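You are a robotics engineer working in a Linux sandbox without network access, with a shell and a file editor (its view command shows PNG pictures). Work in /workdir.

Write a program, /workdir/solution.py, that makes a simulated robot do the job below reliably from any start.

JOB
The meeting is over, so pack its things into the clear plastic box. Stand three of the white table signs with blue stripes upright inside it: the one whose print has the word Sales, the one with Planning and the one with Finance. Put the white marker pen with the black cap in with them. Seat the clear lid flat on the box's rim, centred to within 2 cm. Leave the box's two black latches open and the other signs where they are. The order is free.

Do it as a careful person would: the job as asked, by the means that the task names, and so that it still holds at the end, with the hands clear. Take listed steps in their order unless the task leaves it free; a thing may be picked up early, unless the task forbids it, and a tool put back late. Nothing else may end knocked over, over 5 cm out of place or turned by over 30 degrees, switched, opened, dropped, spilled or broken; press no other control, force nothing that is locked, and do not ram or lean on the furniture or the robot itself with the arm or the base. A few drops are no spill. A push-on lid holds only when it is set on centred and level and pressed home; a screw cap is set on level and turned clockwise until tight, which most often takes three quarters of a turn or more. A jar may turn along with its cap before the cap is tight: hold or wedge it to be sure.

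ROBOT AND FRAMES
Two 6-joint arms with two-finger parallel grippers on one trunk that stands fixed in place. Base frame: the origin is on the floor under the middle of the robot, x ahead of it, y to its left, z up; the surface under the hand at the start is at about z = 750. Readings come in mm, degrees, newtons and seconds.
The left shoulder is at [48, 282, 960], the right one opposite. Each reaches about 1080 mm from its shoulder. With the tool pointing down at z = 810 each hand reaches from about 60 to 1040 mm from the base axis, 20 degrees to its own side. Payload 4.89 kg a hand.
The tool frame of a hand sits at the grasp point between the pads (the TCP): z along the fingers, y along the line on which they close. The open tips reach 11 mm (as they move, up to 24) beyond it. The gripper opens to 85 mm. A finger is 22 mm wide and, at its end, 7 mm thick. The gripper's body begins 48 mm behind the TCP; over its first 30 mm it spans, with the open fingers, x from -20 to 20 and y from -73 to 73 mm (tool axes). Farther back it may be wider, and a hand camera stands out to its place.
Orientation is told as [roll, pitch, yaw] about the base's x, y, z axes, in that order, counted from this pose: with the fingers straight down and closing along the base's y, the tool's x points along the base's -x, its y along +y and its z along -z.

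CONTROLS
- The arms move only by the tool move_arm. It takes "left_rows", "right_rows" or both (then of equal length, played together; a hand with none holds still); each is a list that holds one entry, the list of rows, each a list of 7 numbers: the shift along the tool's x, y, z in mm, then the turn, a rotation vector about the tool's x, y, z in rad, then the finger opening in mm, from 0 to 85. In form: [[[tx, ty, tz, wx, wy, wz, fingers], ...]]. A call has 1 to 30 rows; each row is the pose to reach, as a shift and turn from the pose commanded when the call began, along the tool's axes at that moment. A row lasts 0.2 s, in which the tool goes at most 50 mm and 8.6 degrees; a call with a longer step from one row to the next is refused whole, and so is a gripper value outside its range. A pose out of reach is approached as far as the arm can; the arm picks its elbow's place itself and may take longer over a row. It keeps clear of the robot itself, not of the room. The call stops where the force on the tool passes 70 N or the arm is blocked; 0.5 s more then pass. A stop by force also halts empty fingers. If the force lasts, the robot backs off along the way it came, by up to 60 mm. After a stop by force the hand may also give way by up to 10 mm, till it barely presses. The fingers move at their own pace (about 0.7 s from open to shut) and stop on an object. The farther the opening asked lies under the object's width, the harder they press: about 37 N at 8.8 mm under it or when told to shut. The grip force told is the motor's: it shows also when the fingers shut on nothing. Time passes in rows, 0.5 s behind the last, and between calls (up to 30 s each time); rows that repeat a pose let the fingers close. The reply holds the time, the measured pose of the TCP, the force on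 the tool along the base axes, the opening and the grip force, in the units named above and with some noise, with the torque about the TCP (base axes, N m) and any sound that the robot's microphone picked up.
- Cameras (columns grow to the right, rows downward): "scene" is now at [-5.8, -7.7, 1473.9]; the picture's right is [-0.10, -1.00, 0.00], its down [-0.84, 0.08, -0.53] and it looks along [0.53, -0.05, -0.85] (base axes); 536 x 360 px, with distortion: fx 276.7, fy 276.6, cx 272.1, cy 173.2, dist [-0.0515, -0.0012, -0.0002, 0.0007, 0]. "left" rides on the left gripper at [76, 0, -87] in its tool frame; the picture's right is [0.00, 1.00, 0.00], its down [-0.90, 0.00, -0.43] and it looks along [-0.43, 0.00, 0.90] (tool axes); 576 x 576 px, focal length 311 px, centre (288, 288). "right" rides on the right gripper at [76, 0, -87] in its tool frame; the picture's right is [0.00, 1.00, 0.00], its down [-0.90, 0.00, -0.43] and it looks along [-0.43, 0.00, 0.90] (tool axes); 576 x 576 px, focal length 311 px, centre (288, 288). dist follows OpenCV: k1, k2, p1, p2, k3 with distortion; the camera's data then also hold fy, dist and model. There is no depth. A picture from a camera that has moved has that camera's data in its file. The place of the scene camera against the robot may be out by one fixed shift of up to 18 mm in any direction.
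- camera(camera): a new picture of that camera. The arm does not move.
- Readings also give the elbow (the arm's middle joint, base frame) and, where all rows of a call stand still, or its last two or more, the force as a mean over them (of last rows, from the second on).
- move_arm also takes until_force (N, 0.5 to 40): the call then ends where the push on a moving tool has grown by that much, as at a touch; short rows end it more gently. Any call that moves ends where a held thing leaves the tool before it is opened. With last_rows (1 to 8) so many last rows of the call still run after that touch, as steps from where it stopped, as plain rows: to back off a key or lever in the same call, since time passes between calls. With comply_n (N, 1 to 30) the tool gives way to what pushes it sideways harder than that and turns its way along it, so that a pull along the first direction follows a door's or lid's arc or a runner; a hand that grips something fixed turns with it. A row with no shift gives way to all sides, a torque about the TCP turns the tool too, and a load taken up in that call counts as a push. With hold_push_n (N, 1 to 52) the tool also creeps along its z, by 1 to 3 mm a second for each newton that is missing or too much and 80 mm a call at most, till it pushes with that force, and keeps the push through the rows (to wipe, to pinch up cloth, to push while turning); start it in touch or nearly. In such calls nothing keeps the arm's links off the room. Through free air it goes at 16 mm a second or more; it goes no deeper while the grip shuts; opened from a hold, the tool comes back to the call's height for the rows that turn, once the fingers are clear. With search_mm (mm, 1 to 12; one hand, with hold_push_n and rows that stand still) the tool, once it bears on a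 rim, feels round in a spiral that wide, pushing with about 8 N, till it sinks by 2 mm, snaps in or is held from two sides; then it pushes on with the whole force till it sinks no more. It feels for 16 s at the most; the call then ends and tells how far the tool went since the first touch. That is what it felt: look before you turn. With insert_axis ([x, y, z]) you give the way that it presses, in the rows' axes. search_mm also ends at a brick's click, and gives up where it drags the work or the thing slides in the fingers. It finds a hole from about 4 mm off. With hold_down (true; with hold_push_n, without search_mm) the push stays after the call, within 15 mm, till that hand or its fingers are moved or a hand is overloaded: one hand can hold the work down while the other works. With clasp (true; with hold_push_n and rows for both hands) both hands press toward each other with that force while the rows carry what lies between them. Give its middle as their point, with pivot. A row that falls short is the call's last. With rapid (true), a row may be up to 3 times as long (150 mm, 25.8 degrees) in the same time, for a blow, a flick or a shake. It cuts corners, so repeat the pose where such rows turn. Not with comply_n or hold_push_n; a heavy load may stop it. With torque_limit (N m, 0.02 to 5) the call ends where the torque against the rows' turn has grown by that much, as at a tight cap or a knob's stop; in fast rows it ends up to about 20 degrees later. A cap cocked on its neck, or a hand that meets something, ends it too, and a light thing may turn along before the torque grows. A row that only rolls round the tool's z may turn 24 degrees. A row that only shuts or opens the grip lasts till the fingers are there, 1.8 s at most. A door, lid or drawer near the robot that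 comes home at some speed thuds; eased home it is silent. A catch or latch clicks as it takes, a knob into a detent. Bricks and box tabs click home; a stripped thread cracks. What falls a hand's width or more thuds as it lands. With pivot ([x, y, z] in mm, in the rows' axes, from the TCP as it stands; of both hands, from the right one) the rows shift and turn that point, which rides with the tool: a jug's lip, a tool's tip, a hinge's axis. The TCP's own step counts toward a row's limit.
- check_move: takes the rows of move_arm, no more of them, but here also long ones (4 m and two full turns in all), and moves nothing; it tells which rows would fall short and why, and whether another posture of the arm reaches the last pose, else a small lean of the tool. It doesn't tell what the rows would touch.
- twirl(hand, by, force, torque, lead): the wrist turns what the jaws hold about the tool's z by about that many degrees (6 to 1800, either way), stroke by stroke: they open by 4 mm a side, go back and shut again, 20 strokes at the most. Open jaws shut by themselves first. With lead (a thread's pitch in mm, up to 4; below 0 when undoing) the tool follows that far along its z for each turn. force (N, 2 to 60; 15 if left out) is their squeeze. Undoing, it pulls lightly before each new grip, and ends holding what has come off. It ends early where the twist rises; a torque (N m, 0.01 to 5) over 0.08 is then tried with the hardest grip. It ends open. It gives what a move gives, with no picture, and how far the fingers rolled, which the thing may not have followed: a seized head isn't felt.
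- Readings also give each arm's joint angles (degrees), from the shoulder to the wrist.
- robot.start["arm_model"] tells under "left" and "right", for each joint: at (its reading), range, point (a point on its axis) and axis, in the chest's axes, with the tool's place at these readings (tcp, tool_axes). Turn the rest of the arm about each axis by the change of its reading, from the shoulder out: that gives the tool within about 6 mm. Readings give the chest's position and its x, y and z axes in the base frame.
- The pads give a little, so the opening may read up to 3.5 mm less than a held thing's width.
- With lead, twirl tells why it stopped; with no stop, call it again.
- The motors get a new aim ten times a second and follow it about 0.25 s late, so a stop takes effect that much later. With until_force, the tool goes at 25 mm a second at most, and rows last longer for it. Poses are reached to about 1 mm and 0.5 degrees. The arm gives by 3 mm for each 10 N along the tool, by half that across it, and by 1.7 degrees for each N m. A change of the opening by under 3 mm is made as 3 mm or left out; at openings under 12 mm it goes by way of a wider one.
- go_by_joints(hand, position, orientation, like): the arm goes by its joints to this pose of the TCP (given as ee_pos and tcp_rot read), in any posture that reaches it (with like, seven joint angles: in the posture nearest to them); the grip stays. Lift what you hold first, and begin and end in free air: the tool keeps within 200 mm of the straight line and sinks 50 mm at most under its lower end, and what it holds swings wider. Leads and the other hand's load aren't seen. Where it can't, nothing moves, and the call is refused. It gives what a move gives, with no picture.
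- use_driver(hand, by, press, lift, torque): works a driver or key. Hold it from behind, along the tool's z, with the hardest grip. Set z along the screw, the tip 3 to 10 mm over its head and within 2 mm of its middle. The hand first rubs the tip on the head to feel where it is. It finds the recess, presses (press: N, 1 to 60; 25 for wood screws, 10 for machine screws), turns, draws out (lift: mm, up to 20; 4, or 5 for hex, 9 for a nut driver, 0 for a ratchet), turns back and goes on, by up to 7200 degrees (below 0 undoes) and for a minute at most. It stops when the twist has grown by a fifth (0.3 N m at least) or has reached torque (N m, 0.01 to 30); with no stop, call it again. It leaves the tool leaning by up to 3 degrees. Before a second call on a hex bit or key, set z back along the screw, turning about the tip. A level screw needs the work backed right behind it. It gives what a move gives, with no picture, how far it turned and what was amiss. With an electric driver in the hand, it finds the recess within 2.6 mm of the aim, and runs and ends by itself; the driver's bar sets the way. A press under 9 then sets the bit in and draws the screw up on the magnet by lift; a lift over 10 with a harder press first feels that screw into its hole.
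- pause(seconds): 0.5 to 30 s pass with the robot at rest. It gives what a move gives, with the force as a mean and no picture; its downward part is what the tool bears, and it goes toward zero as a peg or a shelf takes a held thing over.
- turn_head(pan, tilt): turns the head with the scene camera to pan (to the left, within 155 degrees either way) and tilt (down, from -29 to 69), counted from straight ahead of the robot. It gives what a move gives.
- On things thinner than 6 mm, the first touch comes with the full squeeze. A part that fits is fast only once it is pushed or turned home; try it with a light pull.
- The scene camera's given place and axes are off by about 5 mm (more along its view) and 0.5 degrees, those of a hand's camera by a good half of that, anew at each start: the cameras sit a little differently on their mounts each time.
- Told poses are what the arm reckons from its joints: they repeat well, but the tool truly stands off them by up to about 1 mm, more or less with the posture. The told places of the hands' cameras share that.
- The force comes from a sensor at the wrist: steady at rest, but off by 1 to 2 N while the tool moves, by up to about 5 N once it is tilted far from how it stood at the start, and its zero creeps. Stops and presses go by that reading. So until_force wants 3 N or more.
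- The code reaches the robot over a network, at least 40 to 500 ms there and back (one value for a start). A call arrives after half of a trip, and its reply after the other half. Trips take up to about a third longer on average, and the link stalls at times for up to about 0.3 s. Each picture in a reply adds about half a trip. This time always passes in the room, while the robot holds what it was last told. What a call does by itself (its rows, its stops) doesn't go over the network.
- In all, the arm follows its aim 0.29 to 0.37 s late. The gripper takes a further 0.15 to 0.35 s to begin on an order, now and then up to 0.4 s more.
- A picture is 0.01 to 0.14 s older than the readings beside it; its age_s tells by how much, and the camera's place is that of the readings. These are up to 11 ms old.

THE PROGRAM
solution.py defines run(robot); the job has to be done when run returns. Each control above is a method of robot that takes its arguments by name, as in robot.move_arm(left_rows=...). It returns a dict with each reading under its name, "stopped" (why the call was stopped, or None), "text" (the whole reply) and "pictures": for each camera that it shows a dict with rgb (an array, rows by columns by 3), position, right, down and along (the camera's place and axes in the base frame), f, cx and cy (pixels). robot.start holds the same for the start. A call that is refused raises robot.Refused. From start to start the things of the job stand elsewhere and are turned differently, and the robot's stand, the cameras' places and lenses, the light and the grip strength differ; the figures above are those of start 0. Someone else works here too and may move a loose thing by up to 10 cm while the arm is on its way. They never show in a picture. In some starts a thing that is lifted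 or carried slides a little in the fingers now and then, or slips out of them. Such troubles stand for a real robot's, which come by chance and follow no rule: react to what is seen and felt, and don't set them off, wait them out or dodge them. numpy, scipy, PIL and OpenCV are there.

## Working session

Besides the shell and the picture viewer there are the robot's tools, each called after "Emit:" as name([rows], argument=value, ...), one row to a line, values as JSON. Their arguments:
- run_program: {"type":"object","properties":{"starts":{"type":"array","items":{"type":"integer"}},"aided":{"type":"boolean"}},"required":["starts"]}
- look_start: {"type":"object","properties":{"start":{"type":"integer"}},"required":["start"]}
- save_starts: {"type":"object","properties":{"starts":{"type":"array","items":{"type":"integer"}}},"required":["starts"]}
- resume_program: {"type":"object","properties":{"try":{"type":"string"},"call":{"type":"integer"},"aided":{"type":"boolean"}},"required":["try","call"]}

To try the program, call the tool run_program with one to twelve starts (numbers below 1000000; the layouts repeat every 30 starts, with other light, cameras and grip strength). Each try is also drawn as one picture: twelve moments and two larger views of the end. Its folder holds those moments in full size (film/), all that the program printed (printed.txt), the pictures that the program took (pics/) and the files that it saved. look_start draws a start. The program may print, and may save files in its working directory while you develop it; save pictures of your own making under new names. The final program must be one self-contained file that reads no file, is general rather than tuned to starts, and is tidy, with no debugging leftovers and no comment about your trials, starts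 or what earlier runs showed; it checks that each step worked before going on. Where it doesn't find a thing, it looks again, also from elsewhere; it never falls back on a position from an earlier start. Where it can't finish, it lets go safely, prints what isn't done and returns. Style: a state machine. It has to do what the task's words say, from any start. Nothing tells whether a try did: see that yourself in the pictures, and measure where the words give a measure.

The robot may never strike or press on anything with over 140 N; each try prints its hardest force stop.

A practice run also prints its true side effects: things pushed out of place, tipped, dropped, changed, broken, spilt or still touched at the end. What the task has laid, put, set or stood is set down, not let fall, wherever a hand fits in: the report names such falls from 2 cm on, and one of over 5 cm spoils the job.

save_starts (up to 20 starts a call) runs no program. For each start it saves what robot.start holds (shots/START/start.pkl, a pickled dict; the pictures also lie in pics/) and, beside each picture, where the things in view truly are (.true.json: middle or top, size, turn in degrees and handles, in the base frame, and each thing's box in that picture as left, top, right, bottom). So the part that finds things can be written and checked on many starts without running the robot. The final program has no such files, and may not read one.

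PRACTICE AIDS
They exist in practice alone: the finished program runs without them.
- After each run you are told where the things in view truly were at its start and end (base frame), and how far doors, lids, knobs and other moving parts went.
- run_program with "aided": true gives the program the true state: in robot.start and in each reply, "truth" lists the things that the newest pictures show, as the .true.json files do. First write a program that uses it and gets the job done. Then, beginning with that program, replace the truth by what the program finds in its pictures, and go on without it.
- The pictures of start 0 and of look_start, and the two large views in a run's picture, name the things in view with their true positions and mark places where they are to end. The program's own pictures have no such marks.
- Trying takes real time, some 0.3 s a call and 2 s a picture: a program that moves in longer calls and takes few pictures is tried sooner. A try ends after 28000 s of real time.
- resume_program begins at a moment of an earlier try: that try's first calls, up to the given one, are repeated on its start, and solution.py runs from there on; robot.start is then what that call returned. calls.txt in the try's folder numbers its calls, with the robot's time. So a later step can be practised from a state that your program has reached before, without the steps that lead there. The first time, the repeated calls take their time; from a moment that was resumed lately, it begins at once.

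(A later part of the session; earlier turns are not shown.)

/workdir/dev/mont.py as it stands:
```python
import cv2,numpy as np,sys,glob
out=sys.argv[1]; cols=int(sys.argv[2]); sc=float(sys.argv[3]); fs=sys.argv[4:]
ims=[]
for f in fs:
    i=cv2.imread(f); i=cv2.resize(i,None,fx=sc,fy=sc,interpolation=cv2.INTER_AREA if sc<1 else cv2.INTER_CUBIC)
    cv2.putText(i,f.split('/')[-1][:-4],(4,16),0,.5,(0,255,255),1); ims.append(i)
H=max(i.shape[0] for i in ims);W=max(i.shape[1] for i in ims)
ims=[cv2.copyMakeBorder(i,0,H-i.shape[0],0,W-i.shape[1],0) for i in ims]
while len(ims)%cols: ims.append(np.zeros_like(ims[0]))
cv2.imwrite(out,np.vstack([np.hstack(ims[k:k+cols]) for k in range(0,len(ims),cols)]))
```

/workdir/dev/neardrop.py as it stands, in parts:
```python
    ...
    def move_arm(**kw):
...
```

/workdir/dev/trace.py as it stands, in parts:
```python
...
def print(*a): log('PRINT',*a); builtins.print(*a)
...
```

```bash
cd /workdir && cat src/p3_plan.py
```

```text
# ---------------------------------------------------------------- planning

MARGIN, SNUG_MARGIN = 7.0, 2.0
CARRY_HEIGHT = DESK + BOX_RIM + 45
LOW_CARRY, EDGE_ROOM = 33.0, 160.0
HELD_WIDTH = {"sign": 4.0, "pen": 2 * PEN_RADIUS, "lid": RIDGE_WIDTH}
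SNUG_OPENING = {"sign": 24.0, "pen": 26.0, "lid": 38.0}
LOOK_HEIGHT = DESK + 175
SIGHT = np.array([0.0, -0.26, 0.9656])
OPACITY = {"sign": 25, "pen": 0, "lid": 4, "box": 6, "screen": 40, "shelf": 40, "stand": 40}
PRINT_LINE = 0.5
LID_ROLL, LID_HOVER = 16.0, 30.0
RIGHTING_TILT, RIGHTING_OPENING = 26.0, 12.0


@dataclass
class Grip:
    """A way to take a thing. Both frames are the tool's in the thing's: as the fingers shut, and when lifted."""
    cost: float
    opening: float
    reach: np.ndarray
    hold: np.ndarray
    by_foot: bool = False
    slack: float = 8.0  # how far short of its depth the hand may be stopped by a touch
    sag: float = 0.0    # extra carrying height, since a thing held off its middle may swing down in the pads


def sign_grips():
    """Pinches of the top edge and, for a sign that has fallen over, of the foot."""
    for along, flip, pitch in itertools.product(
            (0, -30, 30, -60, 60, -80, 80, -90, 90), (0, 180), (0, -15, 15, -30, 30, -42, 42)):
        hand, cost = turn("z", flip) @ turn("y", pitch) @ DOWN, abs(along) / 12 + abs(pitch) / 8
        for roll in (0, -10, 10, -18, 18, -26, 26, -33, 33, -38, 38):
            edge, pads = shift(along, 0, SIGN_TOP - 15), hand @ shift(z=-10 if roll else 0)
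            yield Grip(cost + abs(roll) / 2.2, 34.0, edge @ turn("x", roll) @ pads, edge @ pads, sag=abs(along) / 3)
        for side, roll in itertools.product((-1, 1), (0, 10, 20, 30, -10, -20)) if abs(pitch) <= 15 else ():
            overlap = 14 - 11 * np.sin(np.radians(abs(pitch)))
            edge = shift(along, side * (SIGN_FOOT - overlap / 2), 2) @ turn("x", -90 * side)
            pads = hand @ shift(z=overlap / 2 - tip_reach(4))
            reach = edge @ turn("x", -side * roll) @ pads
            yield Grip(cost + max(roll / 2.2, -roll), 30.0, reach, edge @ pads, by_foot=True, sag=abs(along) / 3)


def pen_grips():
    """Grips across the pen, with the fingertips just clear of what it lies on."""
    for along, flip, pitch, roll in itertools.product(
            (0, -18, 18, -36, 36, -50, 50), (0, 180), (0, -15, 15, -30, 30, -45, 45), (0, -8, 8, -14, 14, -19, 19)):
        hand = turn("x", roll) @ turn("z", flip) @ turn("y", pitch) @ DOWN
        corners = [(x, y, 0) for x in (-11, 11) for y in (-23, 23)]
        beyond = (PEN_RADIUS - 1.0 + apply(hand, corners)[:, 2].min()) / -hand[2, 2]
        tool = shift(along, 0, PEN_RADIUS) @ hand @ shift(z=beyond - tip_reach(2 * PEN_RADIUS))
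        yield Grip(abs(along) / 9 + abs(pitch) / 7 + abs(roll) / 2.5, 34.0, tool, tool, sag=abs(along) + 20)


def lid_grips():
    """Pinches of the ridge round the lid. The outer finger reaches its lower edge, so that the lid does not droop.

    Those with less roll are for the low side of a leaning lid, where the desk is in that finger's way.
    """
    for side, flip, along, roll in itertools.product(
            (0, 90, 180, 270), (0, 180), (0, -30, 30, -60, 60), (LID_ROLL, LID_ROLL / 2, 0)):
        edge = LID_HALF[0 if side % 180 else 1] - RIDGE_WIDTH / 2
        tool = shift(along, edge, 11) @ turn("x", -roll) @ DOWN
        outer, inner = apply(tool, [(0, y * (RIDGE_WIDTH / 2 + 2), tip_reach(RIDGE_WIDTH)) for y in (1, -1)])[:, 2]
        tool = turn("z", side) @ tool @ shift(z=min(outer, inner - LID_PANEL) / -tool[2, 2]) @ turn("z", flip)
        cost = abs(along) / 3 + (25 if side % 180 else 0) + 2 * (LID_ROLL - roll)
        yield Grip(cost, 42.0, tool, tool, slack=4.5 if roll == LID_ROLL else 6.5)


def side_steps():
    """Level ways, straight or round one corner, to a place at which a thing may be raised."""
    for x, y in itertools.product(range(-140, 141, 35), range(-440, 441, 40)):
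        if x or y:
            yield np.array([(x, y)], float)
        if abs(x) > 50 and abs(y) > 100:
            yield np.array([(0, y), (x, y)], float)


SIDE_STEPS = list(side_steps())
GRIPS = {"sign": list(sign_grips()), "pen": list(pen_grips()), "lid": list(lid_grips())}


@dataclass
class Plan:
    """How one arm takes a thing and where it sets it down."""
    arm: Arm
    thing: Thing
    grip: Grip
    opening: float
    grasp: np.ndarray
    hover: np.ndarray = None
    exit: list = None
    goal: np.ndarray = None
    setting: np.ndarray = None
    barred: list = field(default_factory=list)  # setting poses that are out of reach or have failed
    setbacks: int = 0

    def retreat(self, start, over):
        """The way of the opened hand from where it let go; it slides off a foot before it rises."""
        return [backed(start, 25), backed(start, 50), moved(backed(start, 50), z=170)] if self.grip.by_foot else [over]


def riding(frames, points):
    return points @ frames[:, :3, :3].transpose(0, 2, 1) + frames[:, None, :3, 3]


def least_gap(points, radii, things):
    """For each row of balls, their least distance from the things."""
    distance = np.full(points.shape[0] * points.shape[1], 500.0)
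    for thing in things:
        distance = np.minimum(distance, thing.distance(points.reshape(-1, 3)))
    return (distance.reshape(points.shape[:2]) - radii).min(1)


def tightness(room):
    return 0.7 * np.maximum(0.0, 16 - room)


class Planner:
    """Chooses grips, places and ways that keep an arm and its load clear while the other arm is parked."""

    def __init__(self, arms, things, screen, box):
        self.arms, self.things, self.screen, self.box = arms, things, screen, box
        self.partner_body = {arm: spatial.KDTree(other.parked_body()) for arm, other in zip(arms, arms[::-1])}

    def obstacles(self, target=None):
        return [thing for thing in self.things if thing is not target and not thing.lost]

    def inside_desk(self, points):
        """How far each point lies within the desk's edges."""
        level = apply(inverse(self.screen.frame), points)[..., :2]
        return np.minimum(level - DESK_LOW, DESK_HIGH - level).min(-1)

    def leeway(self, load):
        """How much nearer than usual the load may come to the screen: the lid has to go where the box stands."""
        if load.kind != "lid" or self.box.lost:
            return 0.0
        balls = BALLS["lid"]
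        over_box = apply(self.box.frame @ shift(z=LID_SEAT + LID_HOVER), balls[:, :3])
        return max(0.0, MARGIN + 3 - least_gap(over_box[None], balls[:, 3], [self.screen])[0])

    def clearance(self, arm, poses, opening, target=None, hold=None):
        """Free room at each pose, far below zero out of reach.

        The fingers may touch the target; with a hold, the target rides along with the hand
        and has to stay over the desk.
        """
        frames = frames_of(np.atleast_2d(poses))
        lower, upper, reached, _ = arm.links(frames)
        room = np.full(len(frames), -1000.0)
        if not reached.any():
            return room
        frames, lower, upper = frames[reached], lower[reached], upper[reached]
        others = self.obstacles(target)
        hand, fingers = hand_balls(opening, arm.mount[:3, 3]), finger_balls(opening)
        palms, tips = riding(frames, hand[:, :3]), riding(frames, fingers[:, :3])
        above_tips = fingers[:, 2] < fingers[:, 2].max() - 1
        gaps = [least_gap(palms, hand[:, 3], self.obstacles() if hold is None else others),
                least_gap(tips[:, above_tips], fingers[above_tips, 3], others),
                least_gap(lower, LINK_RADIUS, others),
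                (palms[..., 2] - hand[:, 3]).min(1) - DESK,
                (tips[..., 2] - fingers[:, 3]).min(1) - DESK + 20,
                lower[..., 2].min(1) - LINK_RADIUS - DESK]
        body = [palms[:, hand[:, 3] > 15], lower]
        if hold is not None:
            load = BALLS[target.kind]
            points = riding(frames @ inverse(hold), load[:, :3])
            gaps.append(least_gap(points, load[:, 3], [other for other in others if other is not self.screen]))
            gaps.append(least_gap(points, load[:, 3], [self.screen]) + self.leeway(target))
            gaps.append(np.linalg.norm(points[:, ::3, None] - upper[:, None], axis=3).min((1, 2)) - LINK_RADIUS - 30)
            gaps.append(self.inside_desk(points.mean(1)) + 10)
            body.append(points[:, ::3])
        gaps.append(self.partner_body[arm].query(np.concatenate(body, 1))[0].min(1) - 2 * LINK_RADIUS - 25)
        room[reached] = np.minimum.reduce(gaps)
        return room

    def path_room(self, arm, waypoints, opening, target=None, hold=None):
        return self.clearance(arm, sample_path(waypoints, 12, 4), opening, target, hold).min()

    def routes(self, arm, start, goal, opening, target=None, hold=None):
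        """The free ways from the start to the goal as lists of waypoints, the shortest first."""
        ends = self.clearance(arm, [start, goal], opening, target, hold)
        if ends[1] < -2:
            return
        wanted = min(20.0, ends[1] - 2, max(ends[0], -20) - 2)
        ways = [[goal]]
        for height in max(start[2], goal[2]) + np.array([0, 50, 110, 190]):
            up, over = at_height(start, height), at_height(goal, height)
            ways.append([up, over, goal])
            for back in (70, 170):
                ways.append([moved(up, x=-back), moved(over, x=-back), moved(goal, x=-back), goal])
                ways.append([moved(start, x=-back), moved(up, x=-back), over, goal])
            for x in (480, 600):
                ways.append([up, np.r_[x, arm.side * 220, height, (start[3:] + goal[3:]) / 2], over, goal])
        for way in ways:
            if hold is not None:
                way = about([start, *way], inverse(hold)[:3, 3])
            if self.path_room(arm, [start, *way], opening, target, hold) >= wanted:
                yield way

    def hidden(self, thing, eye, heights=(0.15, 0.55)):
        """How much stands between the eye and the thing, at these parts of its height."""
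        points = apply(thing.frame, [(along * EXTENTS[thing.kind], 0, up * HEIGHTS[thing.kind])
                                     for along in np.linspace(-0.6, 0.6, 5) for up in heights])
        rays = (eye + (points - eye) * np.linspace(0.1, 0.9, 30)[:, None, None]).reshape(-1, 3)
        return sum(OPACITY[other.kind] * np.mean((other.distance(rays) < 5).reshape(30, -1).any(0))
                   for other in self.obstacles(thing))

    def looks(self, thing, distance, slant):
        """Arms and free poses whose camera sees the thing's face at about this slant, the best first."""
        sights = []
        for bearing, elevation in itertools.product(np.arange(0, 360, 22.5) + heading(thing.frame), range(42, 83, 8)):
            toward = (turn("z", bearing) @ turn("y", -elevation))[:3, 0]
            eye = thing.middle + distance * toward
            hidden = self.hidden(thing, eye) if thing.name else 5 * self.hidden(thing, eye, [PRINT_LINE])
            stale = sum(15 * max(0, 1 - np.linalg.norm(eye - old) / (0.9 * distance)) for old in thing.eyes)
            cost = (abs(np.degrees(np.arccos(abs(toward @ thing.face))) - slant) / 4 + max(0, 50 - elevation) / 6
                    + 3 * abs(toward @ thing.frame[:3, 0]) + hidden + stale)
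            sights.append((cost, bearing, eye, toward))
        sights.sort(key=lambda sight: sight[0])
        options = []
        for arm in self.arms:
            costs, poses = [], []
            for (cost, bearing, eye, toward), spin in itertools.product(sights[:48], range(0, 360, 45)):
                frame = turn("z", bearing + spin) @ DOWN
                line = frame[:3, :3] @ arm.mount[:3, :3] @ SIGHT
                axis = np.cross(toward, line)
                angle = np.arctan2(np.linalg.norm(axis), -toward @ line)
                frame[:3, :3] = Rotation.from_rotvec(axis / np.sinc(angle / np.pi)).as_matrix() @ frame[:3, :3]
                frame[:3, 3] = eye - frame[:3, :3] @ arm.mount[:3, 3]
                costs.append(cost + np.degrees(angle) / 12)
                poses.append(pose_of(frame))
            for cost, pose, room in zip(costs, poses, self.clearance(arm, poses, OPEN)):
                if room >= 25 and pose[2] >= LOOK_HEIGHT:
                    pose = arm.unwound(pose)
                    travel = np.linalg.norm(pose[:3] - arm.aim[:3]) / 250 + abs(pose[5] - arm.aim[5]) / 60
                    options.append((cost + travel, arm, pose))
        return [option[1:] for option in sorted(options, key=lambda option: option[0])]

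    def free_places(self, thing):
        """Costs and frames of roomy places on the desk at which the thing could be put down."""
        frames = np.array([self.screen.frame @ standing(x, y, yaw, 0) for x in range(-660, 500, 60)
                           for y in range(150, 560, 50) for yaw in range(0, 180, 30)])
        points = riding(frames, BALLS[thing.kind][::2, :3])
        room = np.minimum(least_gap(points + [0, 0, 5], 0, self.obstacles(thing)), self.inside_desk(points).min(1))
        costs = np.linalg.norm(frames[:, :2, 3] - thing.place[:2], axis=1) / 100 + np.maximum(0, 90 - room) / 8
        return [(costs[k], frames[k]) for k in np.argsort(costs) if room[k] >= 30][:250]

    def settings(self, arm, thing, grip, start, goals):
        """Cost, goal and hand's pose for each free way to set the held thing down, the best first."""
        attitudes = [np.eye(4)]
        if grip.by_foot:
            attitudes = [tipped(np.sign(grip.hold[1, 3]) * RIGHTING_TILT)]
        elif thing.kind == "pen":
            attitudes = [shift(z=PEN_RADIUS) @ turn("x", roll) @ shift(z=-PEN_RADIUS) for roll in range(-27, 28, 9)]
        options = []
        for (cost, goal), flip, attitude in itertools.product(goals, (0, 180), attitudes):
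            tool = goal @ turn("z", flip) @ attitude @ grip.hold
            slant = abs(np.degrees(np.arcsin(tool[2, 1]))) if thing.kind == "pen" else 0
            if slant < 20:
                options.append((cost + slant / 5, goal, pose_of(tool)))
        if not options:
            return []
        poses = arm.unwound([pose for _, _, pose in options], start)
        rises = np.array([CARRY_HEIGHT + grip.sag - goal[2, 3] for _, goal, _ in options])
        low = moved(poses, z=LID_HOVER if thing.kind == "lid" else 12 * grip.by_foot)
        opening = RIGHTING_OPENING if grip.by_foot else grip.opening - 4
        room = self.clearance(arm, low, opening, thing, grip.hold)
        for part in (0.5, 1.0):
            free = room >= MARGIN - 2
            if free.any():
                raised = poses[free] + np.outer(part * rises[free], [0, 0, 1, 0, 0, 0])
                room[free] = np.minimum(room[free], self.clearance(arm, raised, opening, thing, grip.hold))
        found = [(cost + tightness(free) + abs(pose[5] - start[5]) / 60, goal, pose)
                 for (cost, goal, _), pose, free in zip(options, poses, room) if free >= MARGIN - 2]
        return sorted(found, key=lambda option: option[0])

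    def carries(self, arm, thing, grip, start, goal, setting):
        """The free ways that bring the held thing over its goal."""
        top = moved(setting, z=CARRY_HEIGHT + grip.sag - goal[2, 3])
        return self.routes(arm, start, top, HELD_WIDTH[thing.kind], thing, grip.hold)

    def transfer(self, thing, goals, by_foot, snug):
        """The cheapest plan that takes the thing to one of the goals, or None. A snug one needs less room."""
        grips = [grip for grip in GRIPS[thing.kind] if grip.by_foot == by_foot]
        opening, margin = (SNUG_OPENING[thing.kind], SNUG_MARGIN) if snug else (grips[0].opening, MARGIN)
        frames = thing.frame @ np.array([grip.reach for grip in grips])
        poses = np.array([pose_of(frame) for frame in frames])
        costs = np.array([grip.cost for grip in grips])
        if thing.kind == "lid":
            tips = lattice([0], [-opening / 2 - FINGER_END, opening / 2 + FINGER_END], [tip_reach(opening)], 0)
            in_desk = DESK - riding(frames, tips[:, :3])[..., 2].min(1)
            costs += 20 * np.maximum(0, in_desk + 1 - [grip.slack for grip in grips])
        for miss in thing.misses:
            costs += 10 * np.maximum(0, 1 - np.linalg.norm(np.c_[poses[:, :3] - miss[:3],
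                                                                 wrap(poses[:, 3:] - miss[3:])], axis=1) / 30)
        ranked = []
        for arm in self.arms:
            room = self.clearance(arm, poses, opening, thing)
            total = costs + (1 + 5 * snug) * tightness(room) + np.linalg.norm(thing.place[:2] - arm.base[:2]) / 150
            ranked += [(total[k], k, arm) for k in np.flatnonzero((room >= margin) & (frames[:, 2, 2] < -0.3))]
        best, best_cost, cheapest_goal = None, np.inf, min((cost for cost, _ in goals), default=np.inf)
        for cost, k, arm in sorted(ranked, key=lambda entry: entry[0])[:40 if len(goals) > 50 else 400]:
            if cost + cheapest_goal >= best_cost:
                break
            plan = Plan(arm, thing, grips[k], opening, arm.unwound(poses[k]))
            settings = [s for s in self.settings(arm, thing, plan.grip, plan.grasp, goals) if cost + s[0] < best_cost]
            if settings and self.add_approach(plan, margin) and self.add_exit(plan):
                for extra, goal, setting in settings[:3]:
                    if next(self.carries(arm, thing, plan.grip, plan.exit[-1], goal, setting), None):
                        plan.goal, plan.setting, best, best_cost = goal, setting, plan, cost + extra - 1.5
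                        break
        return best

    def add_approach(self, plan, margin):
        """Find a pose over the thing from which the open hand can go straight to it."""
        slanted = backed(plan.grasp, min(110 / -frames_of(plan.grasp)[2, 2], 170))
        for hover in (slanted, moved(plan.grasp, z=110)):
            if self.path_room(plan.arm, [hover, plan.grasp], plan.opening, plan.thing) >= margin - 1:
                plan.hover = hover
                return True
        return False

    def add_exit(self, plan):
        """Find a way to bring the gripped thing up to carrying height. Near the desk's edge it is kept low."""
        thing, grasp = plan.thing, plan.grasp
        level = pose_of(thing.frame @ plan.grip.hold)
        level[5] = grasp[5] + wrap(level[5] - grasp[5])
        rise = max(CARRY_HEIGHT + plan.grip.sag - thing.lowest, 45)
        ways, costs = [[moved(level, z=25), moved(level, z=rise)]], [0.0]
        for legs in SIDE_STEPS:
            near = legs[0] * min(1, 110 / np.linalg.norm(legs[0]))
            ways.append([moved(grasp, *near / 6, 8), moved(grasp, *near / 2, 24),
                         *(moved(level, *leg, LOW_CARRY) for leg in legs), moved(level, *legs[-1], rise)])
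            costs.append(2 + 2 * len(legs) + np.linalg.norm(legs[-1]) / 40)
        ends = np.array([way[-2:] for way in ways])
        costs += 0.3 * np.maximum(0, EDGE_ROOM - self.inside_desk(thing.middle + ends[:, 1, :3] - level[:3]))
        held = HELD_WIDTH[thing.kind], thing, plan.grip.hold
        first, best = self.clearance(plan.arm, grasp, *held)[0], np.inf

        def lack(room):
            return max(0, 12 - np.min(room))

        for k in np.argsort(costs):
            if costs[k] + 3 * lack(first) >= best:
                break
            low, high = self.clearance(plan.arm, ends[k], *held)
            if high < MARGIN or costs[k] + 3 * lack(low) >= best:
                continue
            room = self.clearance(plan.arm, sample_path([grasp, *ways[k]], 10, 4), *held)
            cost = costs[k] + 3 * lack(room) + lack(room[len(room) // 2:])
            if cost < best and room.min() > min(first, 0) - 5:
                plan.exit, best = ways[k], cost
        return plan.exit is not None
```

```bash
cd /workdir && cat src/p2_arm.py && sed -n 1,140p src/p1_geom.py
```

```text
# ---------------------------------------------------------------- arms

TOOL_LENGTH, WRIST_LINK, WRIST_OFFSET, UPPER_ARM, FOREARM = 242.0, 100.0, 134.0, 425.0, 392.0
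UPPER_OFFSET, LINK_RADIUS, WRIST_LIMIT = 138.0, 56.0, 168.0
OPEN, FINGER_END = 85.0, 7.0
ROWS_PER_CALL = 30
DRIFT_GAIN = np.array([0.8, 0.8, 0.8, 0.3, 0.3, 0.3])


class Setback(Exception):
    """A step did not go as it should."""


def tip_reach(opening):
    """How far the fingertips stand beyond the grasp point."""
    return float(np.sqrt(57.15 ** 2 - (opening / 2 - 4.9) ** 2) - 32.7)


def finger_balls(opening):
    half, tip = opening / 2, tip_reach(opening)
    return np.r_[lattice([-7, 0, 7], [-half - 4, half + 4], tip - np.array([4, 12, 20, 28, 36]), 4),
                 lattice([-5, 5], [-half - 8, half + 8], tip - np.array([20, 30]), 6)]


def hand_balls(opening, camera):
    """Balls that fill the gripper behind its pads, in the tool frame."""
    half, tip = opening / 2, tip_reach(opening)
    joint = np.array([half + 18, tip - 46])
    knuckle = np.array([np.interp(opening, [0, 30, 85], [53, 58, 64]),
                        np.interp(opening, [0, 30, 85], [-57, -62, -80])])
    links = np.r_[np.linspace(joint, knuckle, 6), np.linspace(knuckle, [30, -88], 4)[1:]]
    ring = [(27 * np.cos(a), 27 * np.sin(a), -108, 12) for a in np.arange(12) * np.pi / 6]
    return np.r_[[(x, side * y, z, 9) for y, z in links for x in (-9, 9) for side in (-1, 1)],
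                 lattice([0], [-22, 0, 22], [-67, -88], 20), ring,
                 lattice([0], [0], np.arange(-135, -230, -22), 41),
                 lattice([-41], [0], [-90, -105], 21),
                 [(*(camera + [8, 0, -10]), 22), (55, 0, -110, 11)]]


def camera_frame(picture):
    frame = np.eye(4)
    frame[:3] = np.c_[picture["right"], picture["down"], picture["along"], picture["position"]]
    return frame


class Link:
    """The robot, with its newest readings."""

    def __init__(self, robot):
        self.robot = robot
        self.last = dict(robot.start)

    def call(self, control, **arguments):
        try:
            reply = getattr(self.robot, control)(**arguments)
        except self.robot.Refused as refusal:
            raise Setback(f"{control} was refused: {refusal}") from refusal
        self.last.update(reply)
        return reply


class Arm:
    """One arm: what it reads, where its links lie at a pose, and its moves."""

    def __init__(self, link, name):
        self.link, self.name = link, name
        self.side = 1 if name == "left" else -1
        start = link.last
        self.base = np.array(start["arm_model"][name]["point"][0]) + start["chest position"]
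        self.park = np.array([400.0, self.side * 560, 1150, 0, 0, 0])
        self.opening = OPEN
        self.aim = self.park
        self.aim = self.pose
        self.mount = inverse(self.frame) @ camera_frame(start["pictures"][name])
        self.lens_steps, self.lens_error = np.zeros(6), np.eye(4)
        self.load, self.load_width = None, 0.0

    @property
    def pose(self):
        pose = np.r_[self.link.last[self.name + "_ee_pos"], self.link.last[self.name + "_tcp_rot"]]
        pose[5] = self.aim[5] + wrap(pose[5] - self.aim[5])
        return pose

    @property
    def frame(self):
        return frames_of(self.pose)

    @property
    def width(self):
        return float(self.link.last[self.name + "_gripper_width"])

    @property
    def arrived(self):
        error = self.pose - self.aim
        return np.linalg.norm(error[:3]) < 15 and np.linalg.norm(error[3:]) < 5

    @property
    def holding(self):
        return self.load is not None and self.width > 0.4 * self.load_width

    def links(self, frames):
        """For these tool frames: points along the lower and the upper arm, whether in reach, and the last joint."""
        axis = frames[:, :3, 2]
        wrist = frames[:, :3, 3] - TOOL_LENGTH * axis
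        out = wrist - self.base
        radius = np.maximum(np.hypot(out[:, 0], out[:, 1]), WRIST_OFFSET + 1)
        swing = np.arctan2(out[:, 1], out[:, 0]) + self.side * np.arcsin(WRIST_OFFSET / radius)
        ahead = np.c_[np.cos(swing), np.sin(swing), np.zeros(len(swing))]
        across = np.c_[-ahead[:, 1], ahead[:, 0], ahead[:, 2]]
        link = np.cross(axis, across)
        bend = np.linalg.norm(link, axis=1)
        link /= np.maximum(bend, 1e-6)[:, None]
        knee = wrist - WRIST_LINK * link
        far, high = ((knee - self.base) * ahead).sum(1), knee[:, 2] - self.base[2]
        span = np.hypot(far, high)
        slope = np.arctan2(high, far) + np.arccos(np.clip(
            (UPPER_ARM ** 2 + span ** 2 - FOREARM ** 2) / (2 * UPPER_ARM * span), -1, 1))
        elbow = self.base + UPPER_ARM * (np.cos(slope)[:, None] * ahead + np.sin(slope)[:, None] * [0, 0, 1])
        end = knee + self.side * WRIST_OFFSET * across
        tool_x = frames[:, :3, 0]
        twist = np.degrees(np.arctan2((np.cross(link, tool_x) * axis).sum(1), -(link * tool_x).sum(1)))
        reached = ((span < UPPER_ARM + FOREARM - 12) & (span > 150) & (far > 60) & (bend > 0.55)
                   & (np.abs(twist) < WRIST_LIMIT))
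        lower = [wrist, wrist - 25 * axis, (wrist + knee) / 2, knee, knee - 25 * link, (knee + end) / 2, end]
        lower += [end + (elbow - end) * part for part in np.linspace(0.14, 1, 7)]
        shoulder = self.base - self.side * UPPER_OFFSET * across
        upper = [(shoulder + self.base) / 2] + [shoulder + (elbow - self.base) * part for part in np.linspace(0, 1, 8)]
        return np.stack(lower, 1), np.stack(upper, 1), reached, twist

    def parked_body(self):
        """Points that fill the parked hand and arm, each to about the radius of a link."""
        frame = frames_of(self.park)
        lower, upper, _, _ = self.links(frame[None])
        return np.r_[apply(frame, [(0, 0, z) for z in (-25, -70, -130, -190)] + [(55, 0, -95)]), lower[0], upper[0]]

    def unwound(self, poses, start=None):
        """The same poses, their yaws counted so that the way there keeps the last joint in its range."""
        both = np.vstack([self.aim if start is None else start, poses])
        bearings = np.degrees(np.arctan2(both[:, 1] - self.base[1], both[:, 0] - self.base[0]))
        twists = self.links(frames_of(both))[3]
        yaws = both[0, 5] + wrap(bearings - bearings[0]) + twists - twists[0]
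        both[:, 5] = yaws + wrap(both[:, 5] - yaws)
        return both[1:].reshape(np.shape(poses))

    def rows(self, poses):
        steps = inverse(frames_of(self.aim)) @ frames_of(poses)
        rows = np.c_[steps[:, :3, 3], Rotation.from_matrix(steps[:, :3, :3]).as_rotvec(),
                     np.full(len(poses), self.opening)]
        return {self.name + "_rows": [rows.tolist()]}

    def reaches(self, waypoints):
        """Whether the robot itself says that it can go this way, as far as one call can describe it."""
        poses = sample_path([self.aim, *waypoints], 150, 40)[:ROWS_PER_CALL]
        poses = poses[np.logical_and.accumulate(np.abs(poses[:, 5] - self.aim[5]) < 150)]
        return "every row is in reach" in self.link.call("check_move", **self.rows(poses))["text"]

    def play(self, poses, **options):
        """Go through the poses, one a row. Returns why the arm stopped early, if it did."""
        for first in range(0, len(poses), ROWS_PER_CALL):
            part = poses[first:first + ROWS_PER_CALL]
            reply = self.link.call("move_arm", **self.rows(part), **options)
            stopped = reply["stopped"]
            nearest = np.linalg.norm(np.c_[part[:, :3] - self.pose[:3], wrap(part[:, 3:] - self.pose[3:])], axis=1)
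            self.aim = part[np.argmin(nearest) if stopped else -1].copy()
            if not stopped and not self.arrived:
                self.link.call("pause", seconds=1)
            short = not stopped and not self.arrived
            if stopped or short or "out of reach" in reply["text"]:
                self.aim = self.pose
            if self.load is not None and not self.holding:
                raise Setback(f"the {self.load.name} slipped out of the fingers")
            if short:
                raise Setback(f"the {self.name} arm did not reach its pose")
            if stopped:
                return stopped
        return None

    def follow(self, waypoints, step=42.0, turn_step=6.5):
        """Travel along the waypoints, easing in and out in each call. The readings keep the aim from drifting."""
        poses = sample_path([self.aim, *waypoints], step / 4, turn_step / 4)
        for part in np.array_split(poses, 1 + len(poses) // (3 * ROWS_PER_CALL)):
            picks, index = [], -1
            while index < len(part) - 1:
                index += min(4, len(picks) + 1, (len(part) - index) // 2)
                picks.append(index)
            stopped = self.play(part[picks])
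            if stopped:
                raise Setback(f"the {self.name} arm stopped on its way: {stopped}")
            self.aim = self.aim + DRIFT_GAIN * (self.pose - self.aim)

    def feel(self, goal, force=4.0, step=4.0):
        """Creep toward the goal; True if something was touched before it."""
        return bool(self.play(sample_path([self.aim, goal], step, 1.0), until_force=force))

    def grip(self, opening):
        self.opening = opening
        self.play(np.array([self.aim, self.aim]))

    def picture(self):
        return self.link.call("camera", camera=self.name)["pictures"][self.name]
"""Pack three named table signs and a marker pen into the clear box and seat its lid.

The job is a state machine (class Job). SURVEY finds the things with the hands' cameras.
CHOOSE picks the next one; INSPECT confirms its place and reads it, SEARCH looks for it
if it is gone. PLAN, APPROACH, TAKE, CARRY and SET_DOWN move it, and it counts as done
once INSPECT has seen it in its place. Any step that fails leads to RECOVER.

Lengths are in mm and angles in degrees, in the robot's base frame. A pose is
[x, y, z, roll, pitch, yaw] of a hand; a frame is a 4 x 4 matrix.
"""
import contextlib
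import copy
import enum
import functools
import itertools
from dataclasses import dataclass, field

import cv2
import numpy as np
from scipy import fft, ndimage, optimize, spatial
from scipy.spatial.transform import Rotation

# ---------------------------------------------------------------- sizes of the things

DESK = 750.0

SIGN_HALF, SIGN_FOOT, SIGN_TOP = 100.0, 25.0, 107.0
PEN_HALF, PEN_RADIUS = 67.0, 9.5
BOX_FLOOR, BOX_RIM = 4.0, 140.0
FLOOR_HALF, MOUTH_HALF, RIM_HALF = (154.0, 109.0), (175.0, 130.0), (194.0, 149.0)
LID_HALF, LID_TOP, LID_PANEL = (197.0, 152.0), 16.0, 6.0
RIDGE_WIDTH = 29.0
LID_SEAT = 131.0
SIGN_LYING = 103.0

# The desk's fittings, in the frame of its pink screen: x along the screen, y toward the robot.
SCREEN_LOW, SCREEN_TOP = 147.0, 328.0
SHELF_PLACE, SHELF_RADIUS, SHELF_TOP = (-507.0, -16.0), 100.0, 155.0
DESK_LOW, DESK_HIGH = (-760.0, 0.0), (700.0, 585.0)

# ---------------------------------------------------------------- frames and solids

DOWN = np.diag([-1.0, 1.0, -1.0, 1.0])


def shift(x=0.0, y=0.0, z=0.0):
    frame = np.eye(4)
    frame[:3, 3] = x, y, z
    return frame


def turn(axis, degrees):
    frame = np.eye(4)
    i, j = {"x": (1, 2), "y": (2, 0), "z": (0, 1)}[axis]
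    c, s = np.cos(np.radians(degrees)), np.sin(np.radians(degrees))
    frame[i, i], frame[i, j], frame[j, i], frame[j, j] = c, -s, s, c
    return frame


def standing(x, y, yaw, z=DESK):
    return shift(x, y, z) @ turn("z", yaw)


def tipped(degrees):
    """A sign tipped over the edge of its foot that it then leans toward."""
    edge = -np.sign(degrees) * SIGN_FOOT
    return shift(y=edge) @ turn("x", degrees) @ shift(y=-edge)


def inverse(frame):
    return np.linalg.inv(frame)


def apply(frame, points):
    return np.asarray(points, float) @ frame[:3, :3].T + frame[:3, 3]


def heading(frame):
    return float(np.degrees(np.arctan2(frame[1, 0], frame[0, 0])))


def lean(frame):
    return float(np.degrees(np.arccos(np.clip(frame[2, 2], -1, 1))))


def wrap(angle, period=360.0):
    return (angle + period / 2) % period - period / 2


def apart(a, b):
    """Level distance between the origins of two frames."""
    return float(np.linalg.norm(a[:2, 3] - b[:2, 3]))


def frames_of(poses):
    poses = np.asarray(poses, float)
    flat = poses.reshape(-1, 6)
    frames = np.tile(np.eye(4), (len(flat), 1, 1))
    frames[:, :3, :3] = Rotation.from_euler("xyz", flat[:, 3:], degrees=True).as_matrix()
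    frames[:, :3, 3] = flat[:, :3]
    return (frames @ DOWN).reshape(poses.shape[:-1] + (4, 4))


def pose_of(frame):
    r = frame @ DOWN
    angles = np.arctan2([r[2, 1], -r[2, 0], r[1, 0]], [r[2, 2], np.hypot(r[2, 1], r[2, 2]), r[0, 0]])
    return np.r_[frame[:3, 3], np.degrees(angles)]


def moved(pose, x=0.0, y=0.0, z=0.0):
    return pose + [x, y, z, 0, 0, 0]


def at_height(pose, z):
    return moved(pose, z=z - pose[2])


def backed(pose, distance):
    """The pose drawn back along its fingers."""
    return moved(pose, *(-distance * frames_of(pose)[:3, 2]))


def sample_path(poses, step, turn_step):
    """Poses along straight legs, the first given one left out."""
    out = []
    for a, b in zip(poses[:-1], poses[1:]):
        count = max(np.linalg.norm(b[:3] - a[:3]) / step, np.linalg.norm(b[3:] - a[3:]) / turn_step, 1)
        out.append(np.linspace(a, b, int(np.ceil(count)) + 1)[1:])
    return np.concatenate(out)


def about(waypoints, pivot):
    """The way from the first waypoint on, bent so that this point of the tool's frame goes straight."""
    waypoints = np.array(waypoints)
    waypoints[:, :3] += frames_of(waypoints)[:, :3, :3] @ pivot
    poses = sample_path(waypoints, np.inf, 15)
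    poses[:, :3] -= frames_of(poses)[:, :3, :3] @ pivot
    return list(poses)
```

```bash
cd /workdir && ls runs/066_start171 runs/067_start171 runs/067_start171/* | head -80; cat runs/067_start171/printed.txt | cut -c1-300 | head -40; ls dev; cat dev/trace.py | head -80
```

```text
runs/067_start171/calls.txt
runs/067_start171/film.png
runs/067_start171/printed.txt
runs/067_start171/solution.py

runs/066_start171:
calls.txt
film
film.png
pics
printed.txt
solution.py

runs/067_start171:
calls.txt
film
film.png
pics
printed.txt
solution.py

runs/067_start171/film:
00_0s.png
01_15s.png
02_32s.png
03_45s.png
04_55s.png
05_96s.png
06_109s.png
07_134s.png
08_158s.png
09_184s.png
10_219s.png
11_230s.png

runs/067_start171/pics:
122_right.json
122_right.png
123_scene.json
123_scene.png
{'right_ee_pos': [788.0, -266.0, 865.8], 'right_tcp_rot': [-38.2, -0.1, 89.2], 'right_gripper_width': 24.0, 'right_ft_force': [1.3, -0.3, -0.2]}
[([806.0, -266.0, 804.0], 0, 89.0)]
[([806.0, -266.0, 804.0], 0, 89.0)]
aided.py
collect.py
data.py
drop.py
e1.py
e2.py
e3.py
e4.py
e5.py
e6.py
e7.py
ed.py
fake.py
jolt.py
lean.py
lib0.py
lidcollect.py
liddata.py
liddrop.py
list.py
mont.py
neardrop.py
odd.py
pics.py
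replay.py
resume.py
signdata.py
slant.py
spy.py
summ.py
swung.py
trace.py
truelid.py
vis0.py


# ======== development trace (not part of the final program)
import sys,time,builtins,traceback,pickle
def log(*a):
    with open('log.txt','a') as f: builtins.print(*a,file=f)
def print(*a): log('PRINT',*a); builtins.print(*a)
def fr(F): return '(%.0f %.0f %.0f h%.0f l%.1f)'%(*F[:3,3],heading(F),lean(F))
class Spy:
    def __init__(s,robot):
        s.r=robot; s.start=robot.start; s.Refused=robot.Refused; s.n=0; s.truth=robot.start.get('truth',[]); s.t=0; s.prev={}
    def __getattr__(s,name):
        def f(**kw):
            r=getattr(s.r,name)(**kw); s.n+=1; s.t=r.get('time_s') or s.t
            if 'truth' in r: s.truth=r['truth']
            ex={k:r[k] for k in r if k not in s.start and 'joints allow' not in k and 'mean force' not in k and k!='taken' and k!='stops so far' and 'stopped in' not in k}
            if name=='check_move':
                if 'every row is in reach' not in r['text']: log('      CHECK',r['text'][:200].replace('\n',' '))
            elif r['stopped']:
                h='left' if 'left_rows' in kw else 'right'
                log('      #%d'%s.n,name,np.round(r[h+'_ee_pos'],1).tolist(),'w',r[h+'_gripper_width'],'F',r[h+'_ft_force'],(r['stopped'] or '')[:70],ex or '')
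            return r
        return f
NAMES={'sign':'table sign','pen':'marker pen','lid':'clear box lid','box':'clear storage box'}
def versus(job,th):
    c=[t for t in job.link.robot.truth if t['name']==NAMES.get(th.kind)]
    if not c: return ''
    m=th.middle if th.kind!='pen' else apply(th.frame,[-9,0,9.5])
    t=min(c,key=lambda t:np.linalg.norm(t['centre']-m))
    yaw=t['yaw']+(90 if th.kind=='pen' else 0)
    return 'err %s yaw%+.1f truetilt %s'%(np.round(m-t['centre'],1).tolist(),wrap(heading(th.frame)-yaw,180),t['tilt'])
def traced(name):
    inner=getattr(Job,name)
    def f(self):
        t0=time.process_time(); sp=self.link.robot; n0=sp.n
        try: out=inner(self)
        except Setback: log('#%d-%d t%.0f'%(n0,sp.n,sp.t),name.upper(),self.subject and self.subject.name,'-> setback'); raise
        except Exception: log(traceback.format_exc()); raise
        th=self.subject; more=''
        if name=='survey': more=' '.join('%s%s'%(t.name or '?',fr(t.frame)) for t in self.things if not t.lost and t.kind not in('stand','shelf'))+' lens '+str([a.lens_steps.round(2).tolist() for a in self.arms])
        elif name in('inspect','search'): more='%s %s doubt=%d lost=%d done=%d %s'%(th.name,fr(th.frame),th.doubted,th.lost,self.done(th),versus(self,th))
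        elif name=='plan': p=self.transfer; more='%s %s'%(th.name,p and (p.arm.name,p.grasp.round().tolist(),'foot' if p.grip.by_foot else '','box' if self.into_box else 'DESK',fr(p.goal),len(p.exit)))
        elif name=='choose': return out
        log('#%d-%d t%.0f cpu%.1f'%(n0,sp.n,sp.t,time.process_time()-t0),name.upper(),more,'' if out is State.CHOOSE else '->'+out.name)
        return out
    setattr(Job,name,f)
for _s in State:
    if _s is not State.DONE: traced(_s.name.lower())
_sight=Job.sight
SIGHTS=[]
def sight(self,thing,view,*a):
    r=_sight(self,thing,view,*a); o=r or thing
    SIGHTS.append(dict(n=self.link.robot.n,width=view.arm.width,index=self.things.index(thing),things=[(t.kind,t.frame,t.name,t.lost) for t in self.things],truth=self.link.robot.truth,result=r and r.frame,state=sys._getframe(1).f_code.co_name))
    log('    sight #%d'%self.link.robot.n,thing.name,'ok' if r else 'NO','str %.2f share %.2f'%(strength([view],o),view.shares(o).mean()),'moved %.1f'%displacement(o,thing),('leg %.2f %s'%(view.legibility(o),np.round(list(word_scores(view,o).values()),2)) if thing.kind=='sign' else ''),fr(o.frame) if displacement(o,thing)>5 else '')
    return r
Job.sight=sight
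_red=Job.rediscover
REDS=[]
def rediscover(self,thing,views,region):
    if thing.tries: REDS.append(dict(n=self.link.robot.n,views=[(v.arm.name,v.told,v.n) for v in views],region=region,index=self.things.index(thing),things=[(t.kind,t.frame,t.name,t.lost) for t in self.things],truth=self.link.robot.truth))
    _red(self,thing,views,region)
Job.rediscover=rediscover
_picture=Arm.picture
def picture(self):
    p=dict(_picture(self)); p['n']=self.link.robot.n; return p
Arm.picture=picture
_vinit=View.__init__
def vinit(self,picture,arm,with_hand=False):
    _vinit(self,picture,arm,with_hand); self.n=picture.get('n')
View.__init__=vinit
_hook=Job.hook_lid
def hook(self):
    _hook(self); log('    hooked at',(self.arm.pose-self.transfer.setting).round(1).tolist())
Job.hook_lid=hook
_play=Arm.play
def play(self,poses,**o):
    try:
        a0=self.aim; r=_play(self,poses,**o)
        if not r and not o:
            with open('drift.txt','a') as f: builtins.print(self.link.robot.n,self.name,int(self.load is not None),round(np.linalg.norm(poses[-1][:3]-a0[:3])),*(self.pose-self.aim).round(2),file=f)
```

```bash
cd /workdir && cat > solution.py <<'EOF'
import numpy as np
def show(r):
    print({k:r[k] for k in ('right_ee_pos','right_tcp_rot','right_gripper_width','right_ft_force','stopped') if k in r})
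    print([(t['centre'],t['tilt'],t['yaw']) for t in r.get('truth',[]) if t['name']=='table sign' and t['centre'][0]>760])
def run(robot):
    show(robot.start)
    show(robot.camera(camera='right'))
    show(robot.camera(camera='scene'))
    show(robot.move_arm(right_rows=[[[0,0,0,0,0,0,0]]*2]))
    show(robot.camera(camera='right'))
    show(robot.camera(camera='scene'))
EOF
```

```text
(no output)
```

Emit:
resume_program(try="066_start171", call=97, aided=true)

```text
start 171: the program ran to its end; ended at 236 s after 5 calls; force stops 0; side effects: sign is still touched; picture: runs/068_start171/film.png
truly, at the start (base frame, mm): table sign middle [806.0, -266.0, 804.0], turned 89.0 degrees; storage box top [549.0, 214.0, 754.0], turned -91.0 degrees; table sign middle [581.0, -584.0, 804.0], turned -124.0 degrees; table sign middle [334.0, 64.0, 804.0], turned 77.0 degrees; marker pen middle [508.0, 480.0, 759.0], turned -90.0 degrees; clear box lid middle [453.0, -279.0, 758.0], turned 8.0 degrees; rim of the clear storage box top [549.0, 214.0, 881.0], turned -91.0 degrees; clear storage box middle [549.0, 214.0, 822.0], turned -91.0 degrees; right latch of the clear box middle [545.0, 6.0, 860.0], turned to 158.0 degrees (shut 0.0, open 158.0); left latch of the clear box middle [553.0, 422.0, 860.0], turned to 158.0 degrees (shut 0.0, open 158.0)
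truly, at the end (base frame, mm): table sign middle [812.0, -266.0, 807.0], turned 89.0 degrees; storage box top [549.0, 214.0, 754.0], turned -91.0 degrees; table sign middle [581.0, -584.0, 804.0], turned -124.0 degrees; table sign middle [334.0, 64.0, 804.0], turned 77.0 degrees; marker pen middle [541.0, 109.0, 763.0], turned -91.0 degrees; clear box lid middle [453.0, -279.0, 758.0], turned 8.0 degrees; rim of the clear storage box top [549.0, 214.0, 881.0], turned -91.0 degrees; power bank middle [846.0, -441.0, 917.0], turned -133.0 degrees; right cable flap middle [858.0, -52.0, 752.0], turned to -0.0 degrees (shut 0.0, open 100.0); wipes canister middle [905.0, -492.0, 963.0], turned -123.0 degrees; yellow canister lid middle [905.0, -492.0, 1020.0], turned -123.0 degrees; canister flap middle [906.0, -491.0, 1032.0], turned to -0.0 degrees (shut 0.0, open 130.0); left latch of the clear box middle [553.0, 422.0, 860.0], turned to 158.0 degrees (shut 0.0, open 158.0); right latch of the clear box middle [545.0, 6.0, 860.0], turned to 158.0 degrees (shut 0.0, open 158.0); table sign middle [650.0, 650.0, 804.0], turned -76.0 degrees
truly, parts that move: right latch of the clear box turns from 0 (shut) to 158 (open) degrees: 158 at the start, 158 to 158 on the way, 158 at the end; left latch of the clear box turns from 0 (shut) to 158 (open) degrees: 158 at the start, 158 to 158 on the way, 158 at the end; right cable flap turns from 0 (shut) to 100 (open) degrees: -0 at the start, -0 to -0 on the way, -0 at the end; earbud case lid turns from 0 (shut) to 100 (open) degrees: -0 at the start, -0 to -0 on the way, -0 at the end; canister flap turns from 0 (shut) to 130 (open) degrees: -0 at the start, -0 to -0 on the way, -0 at the end
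{'right_ee_pos': [799.4, -266.1, 850.7], 'right_tcp_rot': [-38.2, -0.1, 89.2], 'right_gripper_width': 24.0, 'right_ft_force': [0.8, -1.2, -0.2], 'stopped': "stopped in row 5 (right hand): the force on the tool changed by as much as was asked; the commanded pose now lies on the row's line, as far along as the tool got"}
[([806.0, -266.0, 804.0], 0, 89.0)]
{'stopped': None}
[([806.0, -266.0, 804.0], 0, 89.0)]
{'stopped': None}
[([806.0, -266.0, 804.0], 0, 89.0)]
{'right_ee_pos': [798.7, -265.9, 855.3], 'right_tcp_rot': [-37.9, -0.1, 89.2], 'right_gripper_width': 16.7, 'right_ft_force': [-1.2, -0.6, 6.9], 'stopped': None}
[([812.0, -266.0, 807.0], 8, 89.0)]
{'stopped': None}
[([812.0, -266.0, 807.0], 8, 89.0)]
{'stopped': None}
[([812.0, -266.0, 807.0], 8, 89.0)]
```

```bash
cd /workdir && ls runs/068_start171/pics && python dev/mont.py /tmp/m68.png 2 1.0 runs/068_start171/pics/*.png && sed -n 140,294p src/p1_geom.py
```

```text
124_right.json
124_right.png
125_scene.json
125_scene.png
127_right.json
127_right.png
128_scene.json
128_scene.png

def outline_distance(x, y, half_x, half_y, corner):
    """Signed distance from a rectangle with round corners."""
    dx, dy = np.abs(x) - half_x + corner, np.abs(y) - half_y + corner
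    return np.hypot(np.maximum(dx, 0), np.maximum(dy, 0)) + np.minimum(np.maximum(dx, dy), 0) - corner


def extrude(level, z, low, high):
    """Signed distance from a prism, given that from its cross-section."""
    upright = np.maximum(low - z, z - high)
    return np.hypot(np.maximum(level, 0), np.maximum(upright, 0)) + np.minimum(np.maximum(level, upright), 0)


def block(p, half_x, half_y, low, high, corner=0.0):
    return extrude(outline_distance(p[:, 0], p[:, 1], half_x, half_y, corner), p[:, 2], low, high)


def sign_solid(p):
    return np.minimum(block(p, SIGN_HALF, 2.5, 0, SIGN_TOP), block(p, SIGN_HALF, SIGN_FOOT, 0, 4))


def pen_solid(p):
    return block(p, PEN_HALF, PEN_RADIUS + 1, 0, 2 * PEN_RADIUS + 2)


def lid_solid(p):
    edge = outline_distance(p[:, 0], p[:, 1], *LID_HALF, 35)
    ridge = np.abs(edge + RIDGE_WIDTH / 2) - RIDGE_WIDTH / 2
    return np.minimum(extrude(edge, p[:, 2], 0, LID_PANEL), extrude(ridge, p[:, 2], 0, LID_TOP))


def box_solid(p):
    x, y, z = p.T
    flare = (MOUTH_HALF[0] - FLOOR_HALF[0]) * np.clip(z / 110, 0, 1)
    wall = outline_distance(x, y, FLOOR_HALF[0] + flare, FLOOR_HALF[1] + flare, 12 + flare)
    mouth = outline_distance(x, y, *MOUTH_HALF, 30)
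    rim = outline_distance(x, y, *RIM_HALF, 35)
    latch = outline_distance(np.abs(x) - 204, y, 18, 62, 4)
    lugs = outline_distance(np.abs(x) - 195, y, 12, 70, 2)
    return np.minimum.reduce([
        extrude(np.abs(wall - 2) - 2, z, 0, BOX_RIM),
        extrude(np.maximum(rim, -mouth), z, BOX_RIM - 14, BOX_RIM),
        extrude(latch, z, 88, 128),
        extrude(lugs, z, 115, BOX_RIM + 5)])


def screen_solid(p):
    return np.minimum.reduce([
        block(p + [0, 13, 0], 410, 13, SCREEN_LOW - 12, SCREEN_TOP + 4),
        block(p + [80, 11, 0], 530, 21, SCREEN_LOW - 48, SCREEN_LOW - 6),
        block(p + [-428, 11, 0], 22, 21, 0, SCREEN_LOW),
        block(p + [575, 11, 0], 22, 21, 0, SCREEN_LOW)])


def shelf_solid(p):
    """The disc with the small things on it, and the tall canister at its back."""
    disc = np.hypot(p[:, 0], p[:, 1]) - SHELF_RADIUS
    canister = np.hypot(p[:, 0] + 7, p[:, 1] + 50) - 48
    return np.minimum(extrude(disc, p[:, 2], SHELF_TOP - 18, SHELF_TOP + 28),
                      extrude(canister, p[:, 2], SHELF_TOP, SHELF_TOP + 135))


def stand_solid(p):
    """The robot's own platform and the post of its head."""
    return np.minimum(block(p, 150, 600, -100, 50), block(p, 50, 50, 0, 800, 50))


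def lattice(xs, ys, zs, radius):
    return np.array([(x, y, z, radius) for x in xs for y in ys for z in zs], float)


def round_rectangle(half_x, half_y, corner, spacing):
    """Points along a rectangle with round corners, and their outward normals."""
    points, normals = [], []
    for k in range(4):
        long, short = (half_x, half_y) if k % 2 else (half_y, half_x)
        count = int(round(2 * (long - corner) / spacing))
        side = (np.arange(count) + 0.5) / count * 2 * (long - corner) - (long - corner)
        count = max(1, int(round(corner * np.pi / 2 / spacing)))
        angle = (np.arange(count) + 0.5) / count * np.pi / 2
        arc = np.c_[np.cos(angle), np.sin(angle)]
        quarter = turn("z", 90 * k)[:2, :2].T
        points += [np.c_[np.full(len(side), short), side] @ quarter,
                   (arc * corner + [short - corner, long - corner]) @ quarter]
        normals += [np.tile([1.0, 0.0], (len(side), 1)) @ quarter, arc @ quarter]
    return np.concatenate(points), np.concatenate(normals)


def _lid_balls():
    edge = round_rectangle(LID_HALF[0] - 8, LID_HALF[1] - 8, 28, 12)[0]
    return np.r_[np.c_[edge, np.full((len(edge), 2), 8.0)],
                 lattice(np.linspace(-160, 160, 11), np.linspace(-115, 115, 9), [8], 6)]


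SOLIDS = {"sign": sign_solid, "pen": pen_solid, "lid": lid_solid, "box": box_solid,
          "screen": screen_solid, "shelf": shelf_solid, "stand": stand_solid}
EXTENTS = {"sign": 150, "pen": 75, "lid": 250, "box": 290, "screen": 700, "shelf": 320, "stand": 810}
HEIGHTS = {"sign": SIGN_TOP, "pen": 2 * PEN_RADIUS, "lid": LID_TOP, "box": BOX_RIM,
           "screen": SCREEN_LOW + SCREEN_TOP, "shelf": SHELF_TOP, "hand": 0}
_SIGN_STEPS = np.linspace(2 - SIGN_HALF, SIGN_HALF - 2, 15)
BALLS = {
    "sign": np.r_[lattice(_SIGN_STEPS, [0], np.linspace(15, SIGN_TOP - 2, 6), 2),
                  lattice(_SIGN_STEPS, [2 - SIGN_FOOT, 0, SIGN_FOOT - 2], [2], 2)],
    "pen": lattice(np.linspace(9 - PEN_HALF, PEN_HALF - 9, 13), [0], [PEN_RADIUS], PEN_RADIUS),
    "lid": _lid_balls(),
    "box": lattice([-RIM_HALF[0], RIM_HALF[0]], [-RIM_HALF[1], RIM_HALF[1]], [BOX_RIM], 0)}


@dataclass(eq=False)
class Thing:
    """Something on the desk. Its frame lies under its middle, with x along its length."""
    kind: str
    frame: np.ndarray
    name: str = ""
    lost: bool = False       # it has to be searched for
    doubted: bool = False    # a close look has to confirm its frame before anything else is done
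    placed: bool = False     # it was set down by a hand, not dropped
    rechecked: bool = False  # an approach was already broken off to look at it again
    tries: int = 0
    searches: int = 0
    vanished_at: tuple = None                     # x and y of the place round which it is searched for
    mistakes: list = field(default_factory=list)  # where it was supposed to be, but was not
    eyes: list = field(default_factory=list)      # places from which it was looked for in vain
    views: list = field(default_factory=list)     # pictures of it since it last moved
    misses: list = field(default_factory=list)    # grasp poses that did not work

    @property
    def place(self):
        return self.frame[:3, 3]

    @property
    def middle(self):
        return apply(self.frame, [0, 0, HEIGHTS[self.kind] / 2])

    @property
    def face(self):
        """The normal of the side by which it is recognised."""
        return self.frame[:3, 1 if self.kind == "sign" else 2]

    @property
    def lowest(self):
        return float((self.points()[:, 2] - BALLS[self.kind][:, 3]).min())

    def forget_looks(self):
        self.vanished_at, self.eyes, self.views = None, [], []

    def points(self):
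        return apply(self.frame, BALLS[self.kind][:, :3])

    def distance(self, points):
        local = apply(inverse(self.frame), points)
        distance = np.linalg.norm(local, axis=1) - EXTENTS[self.kind]
        near = distance < 100
        distance[near] = SOLIDS[self.kind](local[near])
        return distance
```

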